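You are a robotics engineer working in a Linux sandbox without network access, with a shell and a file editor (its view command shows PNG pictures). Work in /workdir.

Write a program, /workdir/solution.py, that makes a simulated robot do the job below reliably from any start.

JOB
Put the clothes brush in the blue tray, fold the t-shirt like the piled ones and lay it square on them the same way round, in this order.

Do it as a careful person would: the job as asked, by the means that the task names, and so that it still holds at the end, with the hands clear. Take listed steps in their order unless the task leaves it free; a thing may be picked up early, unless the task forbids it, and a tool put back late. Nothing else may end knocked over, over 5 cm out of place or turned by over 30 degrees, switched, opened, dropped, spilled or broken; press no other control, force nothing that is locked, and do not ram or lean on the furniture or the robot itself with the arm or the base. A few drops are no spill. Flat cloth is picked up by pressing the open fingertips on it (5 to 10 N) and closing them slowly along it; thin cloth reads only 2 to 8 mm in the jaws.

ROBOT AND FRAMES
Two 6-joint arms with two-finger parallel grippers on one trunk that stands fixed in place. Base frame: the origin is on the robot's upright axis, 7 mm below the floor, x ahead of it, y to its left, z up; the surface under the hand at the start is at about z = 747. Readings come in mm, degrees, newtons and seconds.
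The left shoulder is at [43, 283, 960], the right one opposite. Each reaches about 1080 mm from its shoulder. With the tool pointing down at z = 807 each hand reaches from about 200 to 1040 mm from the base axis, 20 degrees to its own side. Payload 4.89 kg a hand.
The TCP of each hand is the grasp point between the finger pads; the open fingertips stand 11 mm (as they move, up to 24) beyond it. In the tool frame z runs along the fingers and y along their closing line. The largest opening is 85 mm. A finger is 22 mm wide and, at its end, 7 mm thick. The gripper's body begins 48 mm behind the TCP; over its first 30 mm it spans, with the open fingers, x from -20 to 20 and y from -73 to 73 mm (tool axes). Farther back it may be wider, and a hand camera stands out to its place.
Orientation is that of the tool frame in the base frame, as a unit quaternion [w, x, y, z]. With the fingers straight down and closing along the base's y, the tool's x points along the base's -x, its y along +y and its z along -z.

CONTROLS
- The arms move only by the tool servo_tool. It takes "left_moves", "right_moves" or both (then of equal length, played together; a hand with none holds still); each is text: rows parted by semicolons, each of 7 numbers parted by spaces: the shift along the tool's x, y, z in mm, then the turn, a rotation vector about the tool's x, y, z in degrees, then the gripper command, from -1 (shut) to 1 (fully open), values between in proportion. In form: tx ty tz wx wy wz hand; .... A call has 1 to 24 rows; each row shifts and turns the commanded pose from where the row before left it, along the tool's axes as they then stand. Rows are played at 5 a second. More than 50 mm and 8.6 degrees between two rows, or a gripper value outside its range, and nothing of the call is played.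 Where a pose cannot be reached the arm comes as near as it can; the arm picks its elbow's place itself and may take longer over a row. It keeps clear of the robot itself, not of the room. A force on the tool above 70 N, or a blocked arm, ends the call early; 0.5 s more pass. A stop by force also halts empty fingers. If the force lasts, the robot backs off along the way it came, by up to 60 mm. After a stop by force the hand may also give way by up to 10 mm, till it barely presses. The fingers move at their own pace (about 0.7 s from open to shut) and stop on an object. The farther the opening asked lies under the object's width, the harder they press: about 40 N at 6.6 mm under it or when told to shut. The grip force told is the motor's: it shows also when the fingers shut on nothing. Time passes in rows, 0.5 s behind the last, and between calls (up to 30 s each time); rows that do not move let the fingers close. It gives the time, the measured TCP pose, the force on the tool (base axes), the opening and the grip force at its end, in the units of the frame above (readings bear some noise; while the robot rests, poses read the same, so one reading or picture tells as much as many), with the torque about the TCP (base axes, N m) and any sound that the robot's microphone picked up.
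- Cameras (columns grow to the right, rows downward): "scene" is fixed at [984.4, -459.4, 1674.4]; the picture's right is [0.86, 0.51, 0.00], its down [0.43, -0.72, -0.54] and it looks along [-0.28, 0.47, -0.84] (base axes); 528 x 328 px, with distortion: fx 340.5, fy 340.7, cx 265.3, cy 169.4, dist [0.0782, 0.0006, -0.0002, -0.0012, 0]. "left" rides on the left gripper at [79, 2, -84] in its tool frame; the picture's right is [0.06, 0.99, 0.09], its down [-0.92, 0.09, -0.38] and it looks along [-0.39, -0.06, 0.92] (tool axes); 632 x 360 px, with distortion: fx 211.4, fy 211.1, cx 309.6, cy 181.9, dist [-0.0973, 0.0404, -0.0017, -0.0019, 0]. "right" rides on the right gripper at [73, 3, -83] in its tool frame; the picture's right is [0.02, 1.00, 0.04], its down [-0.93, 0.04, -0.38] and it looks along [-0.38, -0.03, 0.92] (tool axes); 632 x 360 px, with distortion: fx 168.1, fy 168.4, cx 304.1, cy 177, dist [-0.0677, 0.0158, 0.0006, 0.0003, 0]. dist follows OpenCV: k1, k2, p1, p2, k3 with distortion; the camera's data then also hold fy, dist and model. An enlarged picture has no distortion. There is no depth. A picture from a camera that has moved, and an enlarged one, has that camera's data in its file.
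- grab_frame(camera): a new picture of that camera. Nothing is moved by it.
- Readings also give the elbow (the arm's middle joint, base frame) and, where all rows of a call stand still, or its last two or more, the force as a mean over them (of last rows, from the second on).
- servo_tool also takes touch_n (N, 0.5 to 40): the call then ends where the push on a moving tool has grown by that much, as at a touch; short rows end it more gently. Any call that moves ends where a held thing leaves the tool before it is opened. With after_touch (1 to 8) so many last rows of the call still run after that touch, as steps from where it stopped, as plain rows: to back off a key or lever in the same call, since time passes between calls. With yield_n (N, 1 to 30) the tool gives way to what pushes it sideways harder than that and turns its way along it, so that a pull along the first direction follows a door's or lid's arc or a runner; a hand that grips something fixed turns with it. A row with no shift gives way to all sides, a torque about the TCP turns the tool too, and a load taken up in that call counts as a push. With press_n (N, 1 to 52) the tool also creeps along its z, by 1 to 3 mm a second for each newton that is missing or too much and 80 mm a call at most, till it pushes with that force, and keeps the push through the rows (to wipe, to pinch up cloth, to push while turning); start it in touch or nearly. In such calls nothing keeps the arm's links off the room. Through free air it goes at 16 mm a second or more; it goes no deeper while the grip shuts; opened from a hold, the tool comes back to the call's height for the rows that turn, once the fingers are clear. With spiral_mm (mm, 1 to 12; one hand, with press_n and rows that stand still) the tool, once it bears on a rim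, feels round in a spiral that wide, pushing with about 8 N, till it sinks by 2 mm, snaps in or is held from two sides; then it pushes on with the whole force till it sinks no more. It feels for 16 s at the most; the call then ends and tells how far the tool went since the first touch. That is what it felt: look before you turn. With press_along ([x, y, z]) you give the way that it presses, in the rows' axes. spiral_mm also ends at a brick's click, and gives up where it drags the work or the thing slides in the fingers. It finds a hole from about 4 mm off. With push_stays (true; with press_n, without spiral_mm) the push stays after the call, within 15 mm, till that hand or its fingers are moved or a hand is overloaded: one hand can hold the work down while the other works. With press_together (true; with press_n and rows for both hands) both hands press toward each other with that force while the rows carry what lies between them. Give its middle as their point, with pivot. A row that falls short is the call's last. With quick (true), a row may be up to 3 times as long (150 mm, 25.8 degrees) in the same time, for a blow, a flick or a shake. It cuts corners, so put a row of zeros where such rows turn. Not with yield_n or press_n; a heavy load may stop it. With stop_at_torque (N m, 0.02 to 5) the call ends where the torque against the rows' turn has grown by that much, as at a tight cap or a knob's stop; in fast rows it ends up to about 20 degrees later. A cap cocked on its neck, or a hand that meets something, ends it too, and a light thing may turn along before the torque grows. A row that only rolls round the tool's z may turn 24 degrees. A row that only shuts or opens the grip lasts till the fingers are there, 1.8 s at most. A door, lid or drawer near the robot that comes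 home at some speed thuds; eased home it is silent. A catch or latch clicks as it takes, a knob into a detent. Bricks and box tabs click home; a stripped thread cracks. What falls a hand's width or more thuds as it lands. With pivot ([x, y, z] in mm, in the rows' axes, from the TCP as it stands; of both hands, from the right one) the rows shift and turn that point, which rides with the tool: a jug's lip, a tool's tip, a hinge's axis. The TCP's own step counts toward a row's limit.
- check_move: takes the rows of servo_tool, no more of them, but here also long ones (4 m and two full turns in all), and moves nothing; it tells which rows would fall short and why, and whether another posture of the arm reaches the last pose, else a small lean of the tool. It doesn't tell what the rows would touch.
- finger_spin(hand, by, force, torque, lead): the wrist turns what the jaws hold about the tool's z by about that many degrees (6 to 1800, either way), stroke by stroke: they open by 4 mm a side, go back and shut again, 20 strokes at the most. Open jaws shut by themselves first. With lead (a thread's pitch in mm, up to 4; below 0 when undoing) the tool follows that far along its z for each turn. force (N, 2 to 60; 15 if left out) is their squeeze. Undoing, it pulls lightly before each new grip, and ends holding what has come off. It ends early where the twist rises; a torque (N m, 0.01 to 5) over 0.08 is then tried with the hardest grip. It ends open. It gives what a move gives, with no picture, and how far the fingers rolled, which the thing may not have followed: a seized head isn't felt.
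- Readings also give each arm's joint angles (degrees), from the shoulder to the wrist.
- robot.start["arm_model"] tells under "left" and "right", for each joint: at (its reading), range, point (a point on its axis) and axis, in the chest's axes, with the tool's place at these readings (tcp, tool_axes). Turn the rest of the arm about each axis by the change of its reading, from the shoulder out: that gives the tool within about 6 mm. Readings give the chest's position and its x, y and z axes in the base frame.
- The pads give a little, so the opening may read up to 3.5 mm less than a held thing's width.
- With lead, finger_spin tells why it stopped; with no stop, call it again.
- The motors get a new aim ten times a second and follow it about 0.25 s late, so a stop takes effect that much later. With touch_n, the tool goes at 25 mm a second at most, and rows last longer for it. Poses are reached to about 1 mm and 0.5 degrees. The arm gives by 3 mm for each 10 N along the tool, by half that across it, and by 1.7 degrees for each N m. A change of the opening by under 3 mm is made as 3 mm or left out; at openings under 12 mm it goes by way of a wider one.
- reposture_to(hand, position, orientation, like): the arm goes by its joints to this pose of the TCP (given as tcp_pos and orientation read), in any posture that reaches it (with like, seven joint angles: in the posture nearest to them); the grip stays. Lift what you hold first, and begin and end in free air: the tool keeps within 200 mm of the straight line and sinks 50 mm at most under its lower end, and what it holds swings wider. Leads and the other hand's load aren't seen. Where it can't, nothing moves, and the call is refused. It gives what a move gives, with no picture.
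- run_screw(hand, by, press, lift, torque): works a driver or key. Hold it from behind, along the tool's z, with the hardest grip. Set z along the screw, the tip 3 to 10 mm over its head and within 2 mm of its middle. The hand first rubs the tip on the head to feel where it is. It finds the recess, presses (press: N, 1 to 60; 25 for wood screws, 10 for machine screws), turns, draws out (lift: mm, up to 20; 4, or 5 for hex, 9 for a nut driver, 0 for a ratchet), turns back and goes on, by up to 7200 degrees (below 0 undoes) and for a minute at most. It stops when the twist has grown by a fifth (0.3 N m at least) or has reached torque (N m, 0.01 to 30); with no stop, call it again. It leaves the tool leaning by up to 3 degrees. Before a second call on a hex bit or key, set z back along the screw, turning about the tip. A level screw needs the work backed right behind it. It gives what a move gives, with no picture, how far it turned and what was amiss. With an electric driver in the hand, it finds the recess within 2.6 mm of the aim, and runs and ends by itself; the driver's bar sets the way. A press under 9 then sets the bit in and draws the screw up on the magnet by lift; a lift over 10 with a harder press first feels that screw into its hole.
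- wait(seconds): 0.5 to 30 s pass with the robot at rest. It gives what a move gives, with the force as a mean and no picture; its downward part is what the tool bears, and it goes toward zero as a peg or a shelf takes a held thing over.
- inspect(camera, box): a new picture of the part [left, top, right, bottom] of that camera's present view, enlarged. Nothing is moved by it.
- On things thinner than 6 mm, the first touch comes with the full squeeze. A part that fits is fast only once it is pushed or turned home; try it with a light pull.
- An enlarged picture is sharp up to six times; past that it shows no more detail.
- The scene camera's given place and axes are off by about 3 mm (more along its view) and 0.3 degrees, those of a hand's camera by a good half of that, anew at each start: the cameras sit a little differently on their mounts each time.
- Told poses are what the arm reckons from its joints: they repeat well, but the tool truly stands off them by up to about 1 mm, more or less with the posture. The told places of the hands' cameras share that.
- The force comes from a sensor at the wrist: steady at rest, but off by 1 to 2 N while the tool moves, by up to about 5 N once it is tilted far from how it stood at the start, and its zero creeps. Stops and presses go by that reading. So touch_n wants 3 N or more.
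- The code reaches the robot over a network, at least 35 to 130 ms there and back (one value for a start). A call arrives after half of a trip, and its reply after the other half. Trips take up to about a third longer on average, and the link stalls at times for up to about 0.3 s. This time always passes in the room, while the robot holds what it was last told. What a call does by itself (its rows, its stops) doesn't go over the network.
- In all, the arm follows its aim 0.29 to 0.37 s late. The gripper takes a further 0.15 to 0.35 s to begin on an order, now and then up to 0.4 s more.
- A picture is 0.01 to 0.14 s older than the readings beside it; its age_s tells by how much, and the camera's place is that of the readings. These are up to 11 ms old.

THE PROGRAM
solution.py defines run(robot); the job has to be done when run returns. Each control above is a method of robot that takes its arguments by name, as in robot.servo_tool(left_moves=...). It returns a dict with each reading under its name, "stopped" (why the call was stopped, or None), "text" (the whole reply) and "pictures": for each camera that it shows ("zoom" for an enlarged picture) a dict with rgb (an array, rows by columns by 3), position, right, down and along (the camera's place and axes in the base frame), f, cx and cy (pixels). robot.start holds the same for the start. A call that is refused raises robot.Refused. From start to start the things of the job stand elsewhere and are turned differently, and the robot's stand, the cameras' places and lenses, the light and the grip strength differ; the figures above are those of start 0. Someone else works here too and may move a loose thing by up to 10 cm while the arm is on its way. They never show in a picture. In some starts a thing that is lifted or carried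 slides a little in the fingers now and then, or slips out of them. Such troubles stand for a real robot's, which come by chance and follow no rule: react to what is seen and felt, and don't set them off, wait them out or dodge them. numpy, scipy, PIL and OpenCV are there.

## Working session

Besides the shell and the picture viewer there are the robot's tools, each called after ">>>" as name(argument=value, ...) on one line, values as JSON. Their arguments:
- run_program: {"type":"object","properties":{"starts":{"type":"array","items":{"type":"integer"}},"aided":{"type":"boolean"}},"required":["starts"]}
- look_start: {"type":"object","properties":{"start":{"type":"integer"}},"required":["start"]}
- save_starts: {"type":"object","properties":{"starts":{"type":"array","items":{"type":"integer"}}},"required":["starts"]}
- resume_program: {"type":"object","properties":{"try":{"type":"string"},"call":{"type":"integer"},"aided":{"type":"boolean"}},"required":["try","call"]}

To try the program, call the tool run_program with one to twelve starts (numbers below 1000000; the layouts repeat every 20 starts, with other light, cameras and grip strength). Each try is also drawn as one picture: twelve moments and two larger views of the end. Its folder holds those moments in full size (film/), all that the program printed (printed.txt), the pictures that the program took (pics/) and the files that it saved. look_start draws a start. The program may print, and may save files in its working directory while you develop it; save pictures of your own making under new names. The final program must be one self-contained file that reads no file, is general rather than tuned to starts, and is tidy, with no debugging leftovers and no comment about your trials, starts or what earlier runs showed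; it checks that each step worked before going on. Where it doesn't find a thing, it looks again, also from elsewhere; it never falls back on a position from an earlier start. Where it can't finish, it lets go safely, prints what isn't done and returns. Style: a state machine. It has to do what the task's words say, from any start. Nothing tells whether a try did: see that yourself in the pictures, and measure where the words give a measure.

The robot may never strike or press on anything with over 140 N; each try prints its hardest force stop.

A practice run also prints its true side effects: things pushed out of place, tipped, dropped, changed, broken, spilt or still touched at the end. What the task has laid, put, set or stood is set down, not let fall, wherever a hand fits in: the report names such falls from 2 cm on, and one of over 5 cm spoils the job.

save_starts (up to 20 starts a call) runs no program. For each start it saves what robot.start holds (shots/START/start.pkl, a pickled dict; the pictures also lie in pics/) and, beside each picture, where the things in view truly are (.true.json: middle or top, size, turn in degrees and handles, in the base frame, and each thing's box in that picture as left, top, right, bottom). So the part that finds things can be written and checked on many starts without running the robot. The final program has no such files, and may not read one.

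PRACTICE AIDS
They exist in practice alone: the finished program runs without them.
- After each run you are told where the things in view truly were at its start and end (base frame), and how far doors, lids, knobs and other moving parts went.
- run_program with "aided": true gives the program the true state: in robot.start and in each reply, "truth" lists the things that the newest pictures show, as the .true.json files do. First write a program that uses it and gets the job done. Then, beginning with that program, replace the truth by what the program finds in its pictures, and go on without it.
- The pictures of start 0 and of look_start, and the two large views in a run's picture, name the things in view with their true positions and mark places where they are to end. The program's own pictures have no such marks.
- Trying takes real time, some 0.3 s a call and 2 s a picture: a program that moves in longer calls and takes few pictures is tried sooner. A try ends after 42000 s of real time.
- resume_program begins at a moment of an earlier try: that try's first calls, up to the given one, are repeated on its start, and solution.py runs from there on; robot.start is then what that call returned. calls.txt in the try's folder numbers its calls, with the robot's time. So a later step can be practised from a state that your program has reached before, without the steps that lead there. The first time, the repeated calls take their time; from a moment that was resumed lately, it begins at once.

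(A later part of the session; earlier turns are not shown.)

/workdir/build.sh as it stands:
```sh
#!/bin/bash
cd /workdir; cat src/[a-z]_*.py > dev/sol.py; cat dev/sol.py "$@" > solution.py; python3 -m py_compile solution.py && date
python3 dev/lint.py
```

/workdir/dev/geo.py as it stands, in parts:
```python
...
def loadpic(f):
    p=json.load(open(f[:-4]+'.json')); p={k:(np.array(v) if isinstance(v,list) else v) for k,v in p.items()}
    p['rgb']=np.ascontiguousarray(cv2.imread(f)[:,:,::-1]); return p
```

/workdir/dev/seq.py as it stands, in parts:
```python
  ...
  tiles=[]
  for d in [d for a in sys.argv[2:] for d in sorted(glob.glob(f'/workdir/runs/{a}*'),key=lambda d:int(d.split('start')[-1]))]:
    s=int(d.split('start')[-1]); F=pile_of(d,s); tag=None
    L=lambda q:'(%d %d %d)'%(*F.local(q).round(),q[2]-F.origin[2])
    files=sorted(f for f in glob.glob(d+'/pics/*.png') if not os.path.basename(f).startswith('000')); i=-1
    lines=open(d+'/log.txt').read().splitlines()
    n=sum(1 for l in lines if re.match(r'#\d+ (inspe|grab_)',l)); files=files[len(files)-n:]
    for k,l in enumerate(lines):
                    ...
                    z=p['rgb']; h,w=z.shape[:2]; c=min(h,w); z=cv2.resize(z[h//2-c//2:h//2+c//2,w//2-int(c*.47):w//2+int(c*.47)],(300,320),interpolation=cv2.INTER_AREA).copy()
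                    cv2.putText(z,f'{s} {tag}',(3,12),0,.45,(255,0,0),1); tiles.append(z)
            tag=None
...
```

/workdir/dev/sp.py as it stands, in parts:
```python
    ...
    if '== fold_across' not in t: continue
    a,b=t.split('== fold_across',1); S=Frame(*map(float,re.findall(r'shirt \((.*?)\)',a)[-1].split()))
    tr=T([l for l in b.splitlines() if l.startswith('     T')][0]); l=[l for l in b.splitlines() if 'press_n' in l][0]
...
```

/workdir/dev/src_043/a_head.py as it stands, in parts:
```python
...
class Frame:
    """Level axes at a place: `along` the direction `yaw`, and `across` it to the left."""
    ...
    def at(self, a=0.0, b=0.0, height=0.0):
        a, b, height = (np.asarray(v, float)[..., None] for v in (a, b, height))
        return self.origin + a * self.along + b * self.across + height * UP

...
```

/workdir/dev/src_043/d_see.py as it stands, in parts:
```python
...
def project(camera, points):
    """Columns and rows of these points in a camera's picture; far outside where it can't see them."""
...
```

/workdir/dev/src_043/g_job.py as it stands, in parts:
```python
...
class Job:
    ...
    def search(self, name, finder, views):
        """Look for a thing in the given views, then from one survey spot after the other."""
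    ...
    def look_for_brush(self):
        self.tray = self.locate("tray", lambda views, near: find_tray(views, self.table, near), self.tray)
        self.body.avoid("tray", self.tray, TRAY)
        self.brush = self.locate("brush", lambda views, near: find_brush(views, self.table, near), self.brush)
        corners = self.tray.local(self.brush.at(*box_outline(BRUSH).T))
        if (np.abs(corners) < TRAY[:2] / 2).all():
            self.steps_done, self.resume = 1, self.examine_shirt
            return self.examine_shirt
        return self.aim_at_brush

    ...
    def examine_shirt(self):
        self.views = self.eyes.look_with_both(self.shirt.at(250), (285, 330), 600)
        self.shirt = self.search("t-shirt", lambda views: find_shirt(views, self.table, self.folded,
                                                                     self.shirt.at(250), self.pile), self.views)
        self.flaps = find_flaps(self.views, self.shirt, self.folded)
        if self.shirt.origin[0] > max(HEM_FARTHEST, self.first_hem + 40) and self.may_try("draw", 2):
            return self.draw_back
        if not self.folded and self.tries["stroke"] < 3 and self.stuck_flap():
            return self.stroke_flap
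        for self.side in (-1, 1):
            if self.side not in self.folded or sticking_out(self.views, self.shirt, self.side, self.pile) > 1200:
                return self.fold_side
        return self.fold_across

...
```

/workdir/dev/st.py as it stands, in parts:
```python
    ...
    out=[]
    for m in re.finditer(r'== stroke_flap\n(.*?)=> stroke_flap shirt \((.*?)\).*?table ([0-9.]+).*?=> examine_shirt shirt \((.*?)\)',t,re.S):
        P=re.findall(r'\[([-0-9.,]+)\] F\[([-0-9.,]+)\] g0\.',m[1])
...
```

View /workdir/dev/sheet.png

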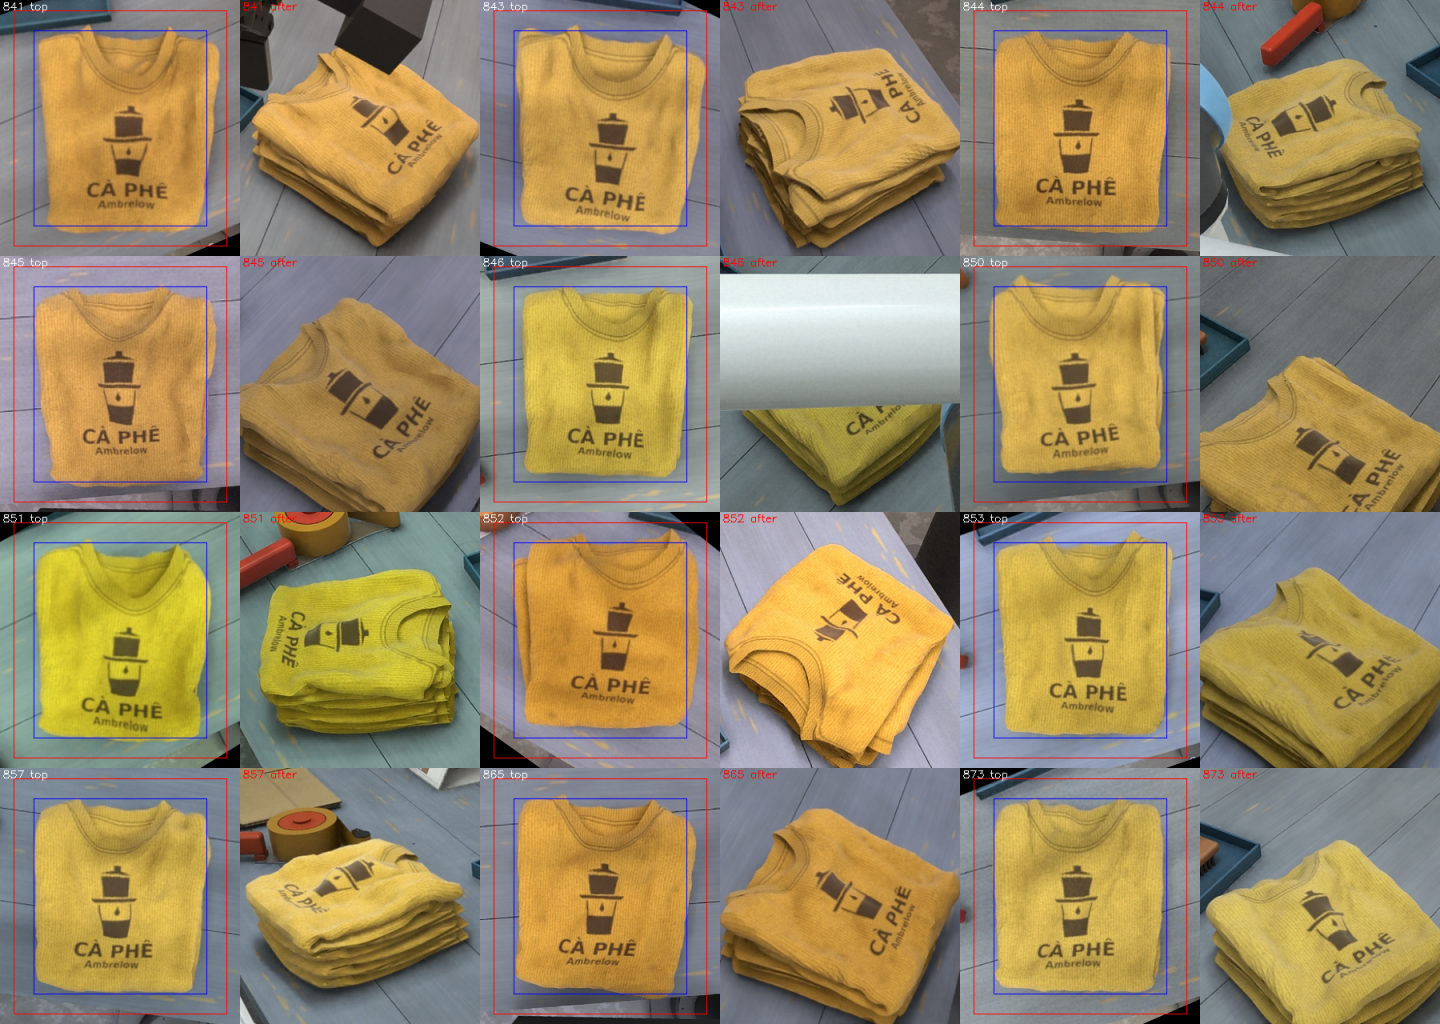

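```bash
cd /workdir/dev && cp -r ../src src_043 && cat > sw.py <<'E'
from seq import *
import io,contextlib
tiles=[]
for name in sys.argv[1:]:
    d='/workdir/runs/'+name; s=int(d.split('start')[-1]); tag=None; got=[]
    files=sorted(f for f in glob.glob(d+'/pics/*.png') if not os.path.basename(f).startswith('000')); i=-1; st=''; ex=[]
    for l in open(d+'/log.txt'):
        if l.startswith('=='): st=l.split()[1]
        if '=> examine_shirt' in l: S=Frame(*map(float,re.search(r'shirt \((.*?)\)',l)[1].split()))
        if l.startswith('@@'): tag=l.split()[1]
        if st=='fold_across' and ' servo ' in l and 'press_n' in l: print(s,S.origin,S.yaw,l[30:170].strip())
        if re.match(r'#\d+ (inspe|grab_)',l):
            i+=1
            if st=='examine_shirt': ex.append(files[i])
            if tag in('hang','held','packet'): got.append((tag,files[i]))
            tag=None
    A,B=np.meshgrid(np.arange(520,-20,-1.8),np.arange(162,-162,-1.8),indexing='ij')
    row=[]
    for f,h in ((ex[-2],10),(ex[-1],10),(got[2][1],20),(got[3][1],20)):
        p=geo.loadpic(f); u,v=geo.project(p,S.at(A,B,h)); im=cv2.remap(p['rgb'],u.astype('f4'),v.astype('f4'),1)
        for b in (-100,0,100): cv2.line(im,(int(90-b/1.8),0),(int(90-b/1.8),300),(0,0,255))
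        row.append(im)
    for tag,f in got[:2]:
        z=geo.loadpic(f)['rgb']; h,w=z.shape[:2]; c=min(h,w); z=cv2.resize(z[h//2-c//2:h//2+c//2,w//2-int(c*.5):w//2+int(c*.5)],(300,300),interpolation=cv2.INTER_AREA).copy()
        cv2.putText(z,f'{s} {tag}',(3,12),0,.45,(255,0,0),1); row.append(z)
    tiles.append(np.hstack(row))
cv2.imwrite('sheet.png',np.vstack(tiles)[:,:,::-1])
E
python3 sw.py 043_start852 043_start843 040_start712
```

```text
852 [ 379. -100.  736.] 5.599999999999994 823 t=112.4 | l [620.9,-19.6,766.0] F[-1.1,0.1,9.5] g6.3/17.4 | r [631.9,-132.4,766.0] F[1.3,-0.6,8.9] g6.9/19.3
843 [ 381. -150.  741.] 6.099999999999994 929 t=128.7 | l [621.8,-67.5,771.1] F[0.3,0.3,9.0] g6.4/31.4 | r [634.7,-181.4,771.1] F[1.9,-0.9,10.5] g7.2/33.3
712 [ 381. -102.  736.] 5.5 762 t=112.7 | l [619.9,-22.1,766.1] F[1.1,1.5,8.2] g6.7/34.6 | r [631.2,-136.2,766.8] F[0.2,0.5,9.2] g7.5/12.7
```

View /workdir/dev/sheet.png

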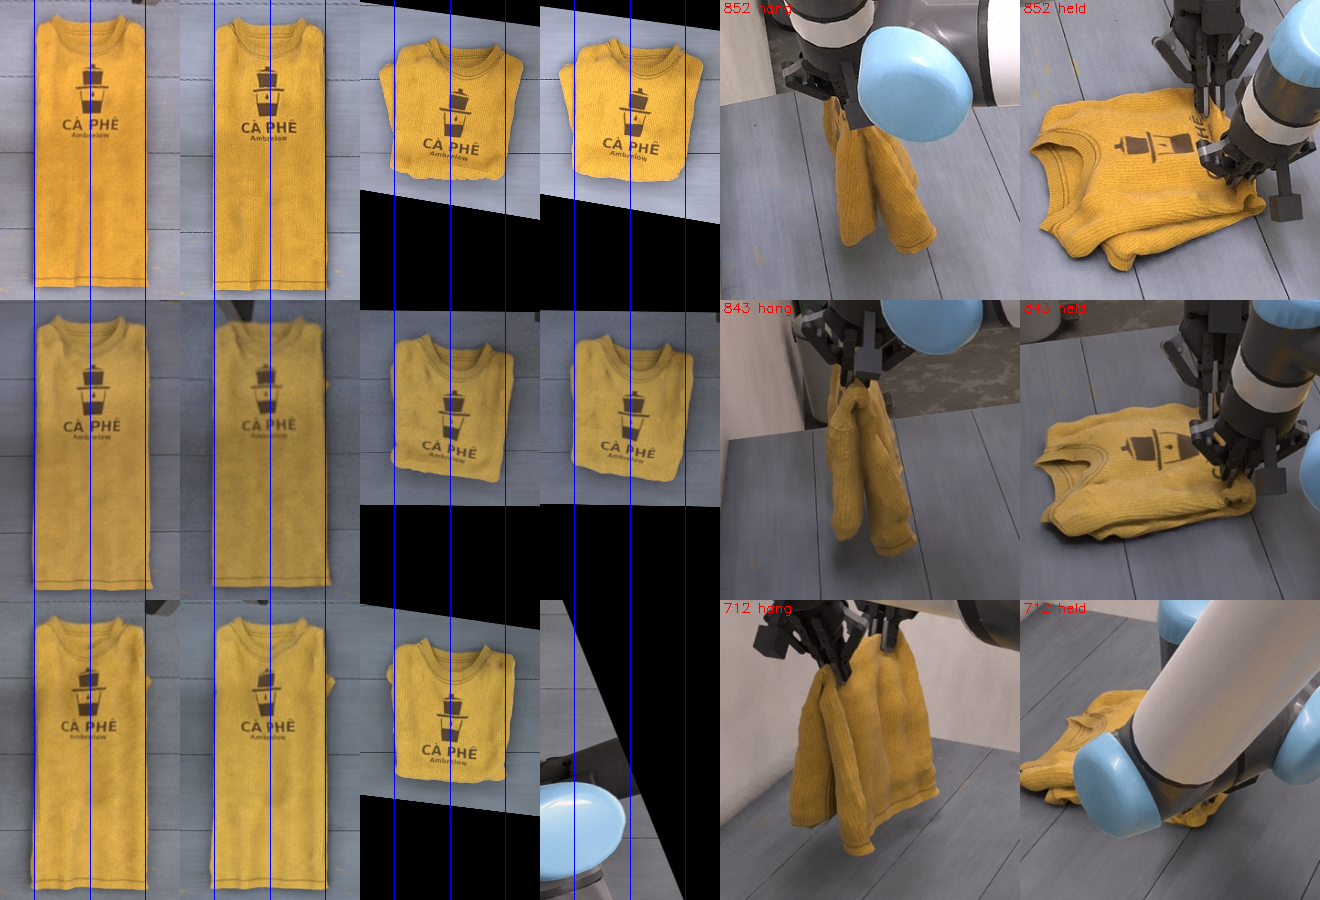

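```bash
cd /workdir && ./build.sh && wc solution.py && sed -n 1,420p solution.py
```

```text
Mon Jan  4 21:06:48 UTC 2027
 1365  8023 66850 solution.py
"""Put the clothes brush in the tray, fold the t-shirt and lay it on the pile.

The shirt lies print up and has to end print up, so every fold goes under: both
hands pinch the fold line, lift it until the loose part hangs, and lay the doubled
cloth down again. The two sides are folded first, then the length. The folded shirt
is carried by its last fold, laid on the pile and patted square.
Lengths are in mm, angles in degrees, places in the base frame.
"""
import itertools
import re
from collections import Counter, namedtuple

import cv2
import numpy as np
from scipy import ndimage, optimize
from scipy.spatial.transform import Rotation

HANDS = ("left", "right")
SIDE = {"left": 1, "right": -1}
OTHER = {"left": "right", "right": "left"}
UP = np.array([0.0, 0.0, 1.0])
WIDE_OPEN = 85.0
ROOM = 55.0  # that a pose should leave the arms
TRAVEL_HEIGHT = 120.0  # of the TCPs above the table

# The flat shirt in its own axes: from the middle of the hem to the collar, and to the left.
HALF_OUTLINE = [(0, 181), (285, 183), (275, 218), (374, 281), (443, 172), (482, 73), (495, 60), (482, 34)]
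# The print as blocks round the middle of the chest: from, to (along), from, to (across), darkness.
PRINT = [(8, 15, -9, 9, 0.4), (-14, 7, -15, 15, 1.0), (-21, -16, -27, 27, 0.7),
         (-43, -21, 17, 21, 0.3), (-43, -21, -21, -17, 0.3), (-65, -43, -17, 17, 1.0),
         (-93, -76, 15, 50, 0.5), (-93, -76, -50, 4, 0.55), (-107, -100, -33, 33, 0.35)]
FOLDED = np.array([244.0, 215.0])
PILED_MIDDLE = (-2.0, -6.0)  # of a piled shirt, from the middle of its chest
NEAT = 25.0  # how far the folded shirt's edges may lie from the pile's
BRUSH = np.array([140.0, 44.0, 35.0])
TRAY = np.array([210.0, 120.0, 24.0])

BRUSH_GRIP, BRUSH_GAP = 33.0, 72.0  # the TCP above the brush's foot, and the opening that comes down round it
CARRY_LOW, CARRY_HIGH = 44.0, 105.0  # the carried brush's foot above the table: clear of the tray, of the pile
CLOTH = 4.0  # thickness of the flat shirt
STROKE = 6.5  # the fingertips above the table where they stroke a turned-over part back
HEM_FARTHEST = 500.0  # with the hem farther ahead than this, the shoulders are hard to reach
PINCH_GAP, CROSS_GAP = 30.0, 64.0  # the openings that a pinch starts from: on the flat shirt, across the folded sides
HEM_PINCH, SHOULDER_PINCH = (25.0, 100.0), (445.0, 97.0)  # where a side fold is pinched
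SIDE_LIFT = 138.0  # the side hangs free, but the sleeve's end stays down and so is folded back on itself
CROSS_PINCH = (248.0, 52.0)  # where the cross fold is pinched
# The cross fold's way up (toward the collar, height). Drawn along, the hem half keeps the side folds shut.
PEEL = [(90.0, 130.0), (185.0, 232.0)]
HANG = 225.0  # the doubled shirt below the fingertips
LANDING, LAID_AT, LAID_HEIGHT = 104.0, -72.0, 30.0  # the cross fold's way down, from the middle of where it is laid
WINDING = 0.3  # the cloth that winds round the fingertips there for each degree that they point back
TIPPING, TIPPED_HEIGHT = 47.0, 42.0  # the way on, on which the opened fingers tip the pinched roll over
PACKET_AT = 329.0  # the middle of the folded shirt on the table, from where the hem was
PACKET_PINCH, PACKET_SWING = -100.0, 6.0  # where it is pinched, from its middle, and the fingers' lean there
PRESS_ON_TABLE, PRESS_ON_PILE, PRESS_ACROSS = -98.0, -90.0, 76.0  # where the cross fold is pressed flat, from there
# The fingertips that pat the sides in, from the middle of the pile's top: along; across from and to; height.
PAT_AT, PAT_FROM, PAT_TO, PAT_HEIGHT = 50.0, 162.0, 101.0, 4.0
PAT_GAP = 50.0


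class Failure(Exception):
    """The job can't go on."""


class Setback(Exception):
    """A step went wrong; it is worth letting go and looking afresh."""


class TooTight(Setback):
    """The arms can't follow a plan; the next one has to leave them more room."""


# ---------------------------------------------------------------- geometry

Pose = namedtuple("Pose", "pos rot gap")


def unit(v):
    return np.asarray(v, float) / max(np.linalg.norm(v), 1e-9)


def wrap(angle, period=360.0):
    return (angle + period / 2) % period - period / 2


def heading(v):
    return float(np.degrees(np.arctan2(v[1], v[0])))


def direction(yaw):
    return np.array([np.cos(np.radians(yaw)), np.sin(np.radians(yaw)), 0.0])


def turn(axis, angle):
    return Rotation.from_rotvec(unit(axis) * angle, degrees=True).as_matrix()


def leaned(rot, toward, angle):
    """The tool swung so that its fingers point more along the level direction `toward`."""
    return turn(np.cross(toward, UP), angle) @ rot


def tool_down(yaw=0.0):
    """Fingers down and closing across the direction `yaw`, with the camera behind them."""
    return turn(UP, yaw) @ np.diag([-1.0, 1.0, -1.0])


def tip_length(gap):
    """How far the fingertips stand beyond the TCP at this opening."""
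    return float(np.interp(gap, [0, 20, 35, 50, 70, 85], [24.0, 23.6, 22.4, 20.4, 16.0, 11.0]))


def tips_at(point, rot, gap):
    """The pose with the middle of the fingertips over this point and their lowest edge level with it."""
    edge = 11 * abs(rot[2, 0]) + gap / 2 * abs(rot[2, 1])
    return Pose(np.asarray(point, float) - tip_length(gap) * rot[:, 2] + edge * UP, rot, gap)


def tips_of(pose):
    return pose.pos + tip_length(pose.gap) * pose.rot[:, 2]


def shifted(pose, shift):
    return pose._replace(pos=pose.pos + shift)


def lifted(station, height):
    return {hand: shifted(pose, height * UP) for hand, pose in station.items()}


def turn_between(a, b):
    return Rotation.from_matrix(a.rot.T @ b.rot).as_rotvec(degrees=True)


def between(a, b, part):
    rot = a.rot @ Rotation.from_rotvec(turn_between(a, b) * part, degrees=True).as_matrix()
    return Pose(a.pos + (b.pos - a.pos) * part, rot, b.gap)


class Frame:
    """Level axes at a place: `along` the direction `yaw`, and `across` it to the left."""

    def __init__(self, x, y, z, yaw=0.0):
        self.origin = np.array([x, y, z], float)
        self.yaw = wrap(float(yaw))
        self.along, self.across = direction(yaw), direction(yaw + 90)

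    def at(self, a=0.0, b=0.0, height=0.0):
        a, b, height = (np.asarray(v, float)[..., None] for v in (a, b, height))
        return self.origin + a * self.along + b * self.across + height * UP

    def local(self, point):
        return (np.asarray(point) - self.origin) @ np.array([self.along, self.across]).T

    def moved(self, a=0.0, b=0.0, height=0.0, yaw=0.0):
        return Frame(*self.at(a, b, height), self.yaw + yaw)


# ---------------------------------------------------------------- the arms

def segment_distances(first, second):
    """Clearances between two lists of capsules (end, end, radius), each with each."""
    p, q, r = (np.array(v)[:, None] for v in zip(*first))
    s, t, w = (np.array(v)[None] for v in zip(*second))
    u, v, d = q - p, t - s, p - s
    uu, vv, uv, ud, vd = ((x * y).sum(-1) for x, y in ((u, u), (v, v), (u, v), (u, d), (v, d)))
    i = np.clip((uv * vd - vv * ud) / np.maximum(uu * vv - uv * uv, 1e-6), 0, 1)
    j = np.clip((uv * i + vd) / vv, 0, 1)
    i = np.clip((uv * j - ud) / uu, 0, 1)
    return np.linalg.norm(d + i[..., None] * u - j[..., None] * v, axis=-1) - r - w


class Body:
    """A capsule model of both arms that tells how much room a pair of poses leaves."""

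    UPPER, FORE, OFFSET, WRIST, TOOL = 425.0, 392.0, 134.0, 100.0, 242.0

    def __init__(self, start):
        chest = np.array(start["chest position"], float)
        self.base = {h: chest + start["arm_model"][h]["point"][0] for h in HANDS}
        self.mast = [(chest + [-40, 0, -200], chest + [-40, 0, 900], 60.0)]
        self.things = {}
        self.floor = 0.0  # the height that the TCPs travel above
        self.wanted = ROOM

    def avoid(self, name, frame, size):
        """Keep the wrists and their cameras off a box that stands on this frame."""
        radius = size[2] / 2
        a, b = size[0] / 2 - radius, size[1] / 2 - radius
        self.things[name] = [(frame.at(-a, y, radius), frame.at(a, y, radius), radius)
                             for y in np.linspace(-b, b, 5)]

    def arm(self, hand, pose):
        """The arm's capsules, and its room against its reach, its joints' ends and itself."""
        base, side = self.base[hand], SIDE[hand]
        x, y, z = pose.rot.T
        wrist3 = pose.pos - self.TOOL * z
        out = np.hypot(*(wrist3 - base)[:2])
        yaw = heading(wrist3 - base) + side * np.degrees(np.arcsin(min(self.OFFSET / out, 1.0)))
        ahead, normal = direction(yaw), direction(yaw + 90)
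        inward = -side * normal
        link = unit(np.cross(z, normal))
        wrist2 = wrist3 - self.WRIST * link
        far, high = (wrist2 - base) @ ahead, (wrist2 - base) @ UP
        span = np.hypot(far, high)
        bend = (span ** 2 + self.UPPER ** 2 - self.FORE ** 2) / (2 * self.UPPER * span)
        rise = np.arctan2(high, far) + np.arccos(np.clip(bend, -1, 1))
        elbow = base + self.UPPER * (np.cos(rise) * ahead + np.sin(rise) * UP)
        wrist1 = wrist2 - 127 * inward
        roll = np.degrees(np.arctan2(y @ link, -x @ link))
        spread = (22 + 0.35 * pose.gap) * y
        capsules = [(base - 160 * UP, base + 20 * UP, 65), (base, base + 150 * inward, 62),
                    (base + 138 * inward, elbow + 138 * inward, 52), (elbow, elbow + 150 * inward, 60),
                    (elbow, wrist1, 42), (wrist1 - 15 * inward, wrist2, 42),
                    (wrist2 - 20 * link, wrist3, 42), (wrist3 - 20 * z, pose.pos - 85 * z, 44),
                    (pose.pos - 105 * z - 45 * x, pose.pos - 92 * z + 82 * x, 27),
                    (pose.pos - 48 * z - spread, pose.pos - 48 * z + spread, 22),
                    (pose.pos - 48 * z, pose.pos + 5 * z, 20)]
        own = segment_distances(capsules[:3] + self.mast, capsules[6:]).min()
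        wrist = segment_distances(capsules[4:5], capsules[8:]).min()
        room = min(self.UPPER + self.FORE - span, span - 125, out - self.OFFSET - 20, own, wrist + 20,
                   3 * (170 - abs(roll)), 500 * (0.95 - abs(z @ normal)))
        for thing in self.things.values():
            room = min(room, segment_distances(thing, capsules[7:9]).min() + self.wanted - 15)
        return capsules, room

    def room(self, station):
        """The least room (mm) at a station, with a hand that it leaves out parked; below zero it can't be taken."""
        (left, left_room), (right, right_room) = (self.arm(hand, station.get(hand) or parked(hand)) for hand in HANDS)
        return min(left_room, right_room, segment_distances(left, right).min())

    def room_along(self, stations):
        """The least room on straight ways through these stations (poses of both hands)."""
        room = np.inf
        for a, b in zip(stations, stations[1:]):
            count = 1 + int(max(np.linalg.norm(a[h].pos - b[h].pos) / 70
                                + np.linalg.norm(turn_between(a[h], b[h])) / 30 for h in b))
            for part in np.arange(1, count + 1) / count:
                room = min(room, self.room({h: between(a[h], b[h], part) for h in b}))
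        return room

    def raised(self, station):
        return {hand: shifted(pose, max(self.floor - pose.pos[2], 0) * UP) for hand, pose in station.items()}

    def room_for(self, plan):
        """The least room at a plan's stations, and on the way down to the first and up from the last."""
        room = np.inf
        for station in (*plan, self.raised(plan[0]), self.raised(plan[-1])):
            room = min(room, self.room(station))
            if room < 0:
                break
        return room

    def ranked(self, plans, room_of=None):
        """The plans (lists of stations) that leave full room in their order, then the others, the roomiest first."""
        tight = []
        for plan in plans:
            room = (room_of or self.room_for)(plan)
            if room >= self.wanted:
                yield plan
            else:
                tight.append((round(room / 2), plan))
        for _, plan in sorted(tight, key=lambda entry: -entry[0]):
            yield plan

    def choose(self, plans, room_of=None):
        return next(self.ranked(plans, room_of))


def parked(hand):
    """A pose high on the hand's own side that leaves the table to the other arm."""
    return Pose(np.array([400.0, 640.0 * SIDE[hand], 1200.0]), tool_down(), WIDE_OPEN)


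class Arms:
    """Moves the hands through stations: poses by hand, reached together along straight lines."""

    def __init__(self, robot):
        self.robot = robot
        self.reading = dict(robot.start)
        self.body = Body(robot.start)
        self.aim = {hand: self.measured(hand) for hand in HANDS}

    def measured(self, hand):
        w, x, y, z = self.reading[f"{hand}_orientation"]
        return Pose(np.array(self.reading[f"{hand}_tcp_pos"], float),
                    Rotation.from_quat([x, y, z, w]).as_matrix(), self.gap(hand))

    def gap(self, hand):
        return float(self.reading[f"{hand}_finger_gap"])

    def holds(self, hand):
        return self.aim[hand].gap == 0 and self.gap(hand) > 1.2

    def rows_text(self, rows):
        text = {}
        for hand in rows[0]:
            poses = [self.aim[hand]] + [row[hand] for row in rows]
            numbers = [(*(b.pos - a.pos) @ a.rot, *turn_between(a, b), np.clip(2 * b.gap / WIDE_OPEN - 1, -1, 1))
                       for a, b in zip(poses, poses[1:])]
            text[f"{hand}_moves"] = "; ".join(" ".join(f"{n:.3f}" for n in row) for row in numbers)
        return text

    def play(self, rows, **options):
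        """Play rows (a station each). Gives why the robot stopped early, or None."""
        for first in range(0, len(rows), 24):
            part = rows[first:first + 24]
            reply = self.robot.servo_tool(**self.rows_text(part), **options)
            self.reading.update(reply)
            short = False
            for hand, wanted in part[-1].items():
                pose = self.measured(hand)._replace(gap=wanted.gap)
                off = max(np.linalg.norm(pose.pos - wanted.pos), 2 * np.linalg.norm(turn_between(pose, wanted)))
                if reply["stopped"] or "press_n" in options or off > 6:
                    push = max(-np.dot(self.reading[f"{hand}_contact_force"], pose.rot[:, 2]), 0)
                    wanted = shifted(pose, 0.3 * push * pose.rot[:, 2])
                self.aim[hand] = wanted
                short |= off > 15 and "press_n" not in options
            if reply["stopped"]:
                return reply["stopped"]
            if short:
                raise TooTight("an arm fell short of its pose")
        return None

    def rest(self):
        self.reading.update(self.robot.wait(seconds=0.8))

    def rows(self, stations, step):
        now, rows = {hand: self.aim[hand] for station in stations for hand in station}, []
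        for station in stations:
            goal = {**now, **station}
            count = 1 + int(max(max(np.linalg.norm(goal[h].pos - now[h].pos) / step,
                                    np.linalg.norm(turn_between(now[h], goal[h])) / 8) for h in now))
            rows += [{h: between(now[h], goal[h], (i + 1) / count) for h in now} for i in range(count)]
            now = goal
        return rows

    def move(self, *stations, step=48.0, **options):
        """Go through the stations at `step` mm a row."""
        stopped = self.play(self.rows(stations, step), **options)
        if stopped:
            raise Setback(stopped)

    def touch(self, station, force=4.0, step=2.5):
        """Creep toward a station. Tells whether something was met on the way."""
        return self.play(self.rows([station], step), touch_n=force) is not None

    def grip(self, hands, *gaps, **options):
        self.move(*({hand: self.aim[hand]._replace(gap=gap) for hand in hands} for gap in gaps), **options)

    def shortfall(self, stations):
        """By how much the robot says it would fall short on a way through these stations."""
        text = self.robot.check_move(**self.rows_text(stations))["text"]
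        if "fall short" not in text:
            return 0.0
        figures = re.findall(r"short by ([0-9.]+) mm and ([0-9.]+) deg", text)
        return max((max(float(shift), 2 * float(angle)) for shift, angle in figures), default=np.inf)

    def travel(self, goals):
        """Go to the goals, high enough on the way and with the arms making way for each other."""
        body = self.body
        begin, end = body.raised(self.aim), body.raised({**self.aim, **goals})
        aside = {h: Pose(np.array([480, 380 * SIDE[h], body.floor + 120]), tool_down(), end[h].gap) for h in HANDS}
        routes = [[]] + [[{**begin, h: end[h]}] for h in HANDS]
        for h in HANDS:
            routes += [[{h: aside[h], OTHER[h]: between(begin[OTHER[h]], end[OTHER[h]], 0.5)}]]
        for h in HANDS:
            middle = between(begin[h], end[h], 0.5)
            routes += [[{**end, h: middle._replace(rot=turn(UP, 180) @ middle.rot)}]]
        routes += [[aside]]
        for h in HANDS:
            routes += [[{**begin, h: aside[h]}, {**end, h: aside[h]}]]
        for h, k in itertools.product(HANDS, HANDS):
            routes += [[{**begin, h: aside[h]}, aside, {**end, k: aside[k]}]]
        spare = body.wanted - min(ROOM, body.room(begin), body.room(end)) + 2
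        ranked = body.ranked(([begin, *via, end] for via in routes), lambda route: body.room_along(route) + spare)
        checked = []
        for route in itertools.islice(ranked, 6):
            checked.append((self.shortfall([*route, {**end, **goals}]), route))
            if not checked[-1][0]:
                break
        short, route = min(checked, key=lambda entry: entry[0])
        if short > 14:
            raise TooTight("the arms have no free way there")
        self.move(*route, goals)
        self.aim = {hand: self.measured(hand)._replace(gap=self.aim[hand].gap) for hand in HANDS}


# ---------------------------------------------------------------- pictures

def project(camera, points):
    """Columns and rows of these points in a camera's picture; far outside where it can't see them."""
    ray = points - camera["position"]
    depth = ray @ camera["along"]
    x, y = (ray @ camera[axis] / np.maximum(depth, 1.0) for axis in ("right", "down"))
    r = np.minimum(x * x + y * y, 9.0)
    valid = (depth > 1) & (r < 9)
    if camera.get("dist") is not None:
        k1, k2, p1, p2, k3 = camera["dist"]
        valid &= 1 + 3 * k1 * r + 5 * k2 * r ** 2 + 7 * k3 * r ** 3 > 0.2
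        gain = 1 + k1 * r + k2 * r ** 2 + k3 * r ** 3
        x, y = (x * gain + 2 * p1 * x * y + p2 * (r + 2 * x * x),
                y * gain + 2 * p2 * x * y + p1 * (r + 2 * y * y))
    return (np.where(valid, camera["f"] * x + camera["cx"], -1e3),
            np.where(valid, camera.get("fy", camera["f"]) * y + camera["cy"], -1e3))


def ramp(value, low, high):
    return np.clip((value - low) / (high - low), 0, 1).astype(np.float32)


def disc(radius):
    return cv2.getStructuringElement(cv2.MORPH_ELLIPSE, (2 * int(radius) + 1,) * 2)


class View:
    """A hand camera's picture, sorted into colour layers against the table's own colour."""

    def __init__(self, picture, pose, tone=58.0):
        """`tone` is the hue that the cloth is expected to have, or a low guess at it."""
```

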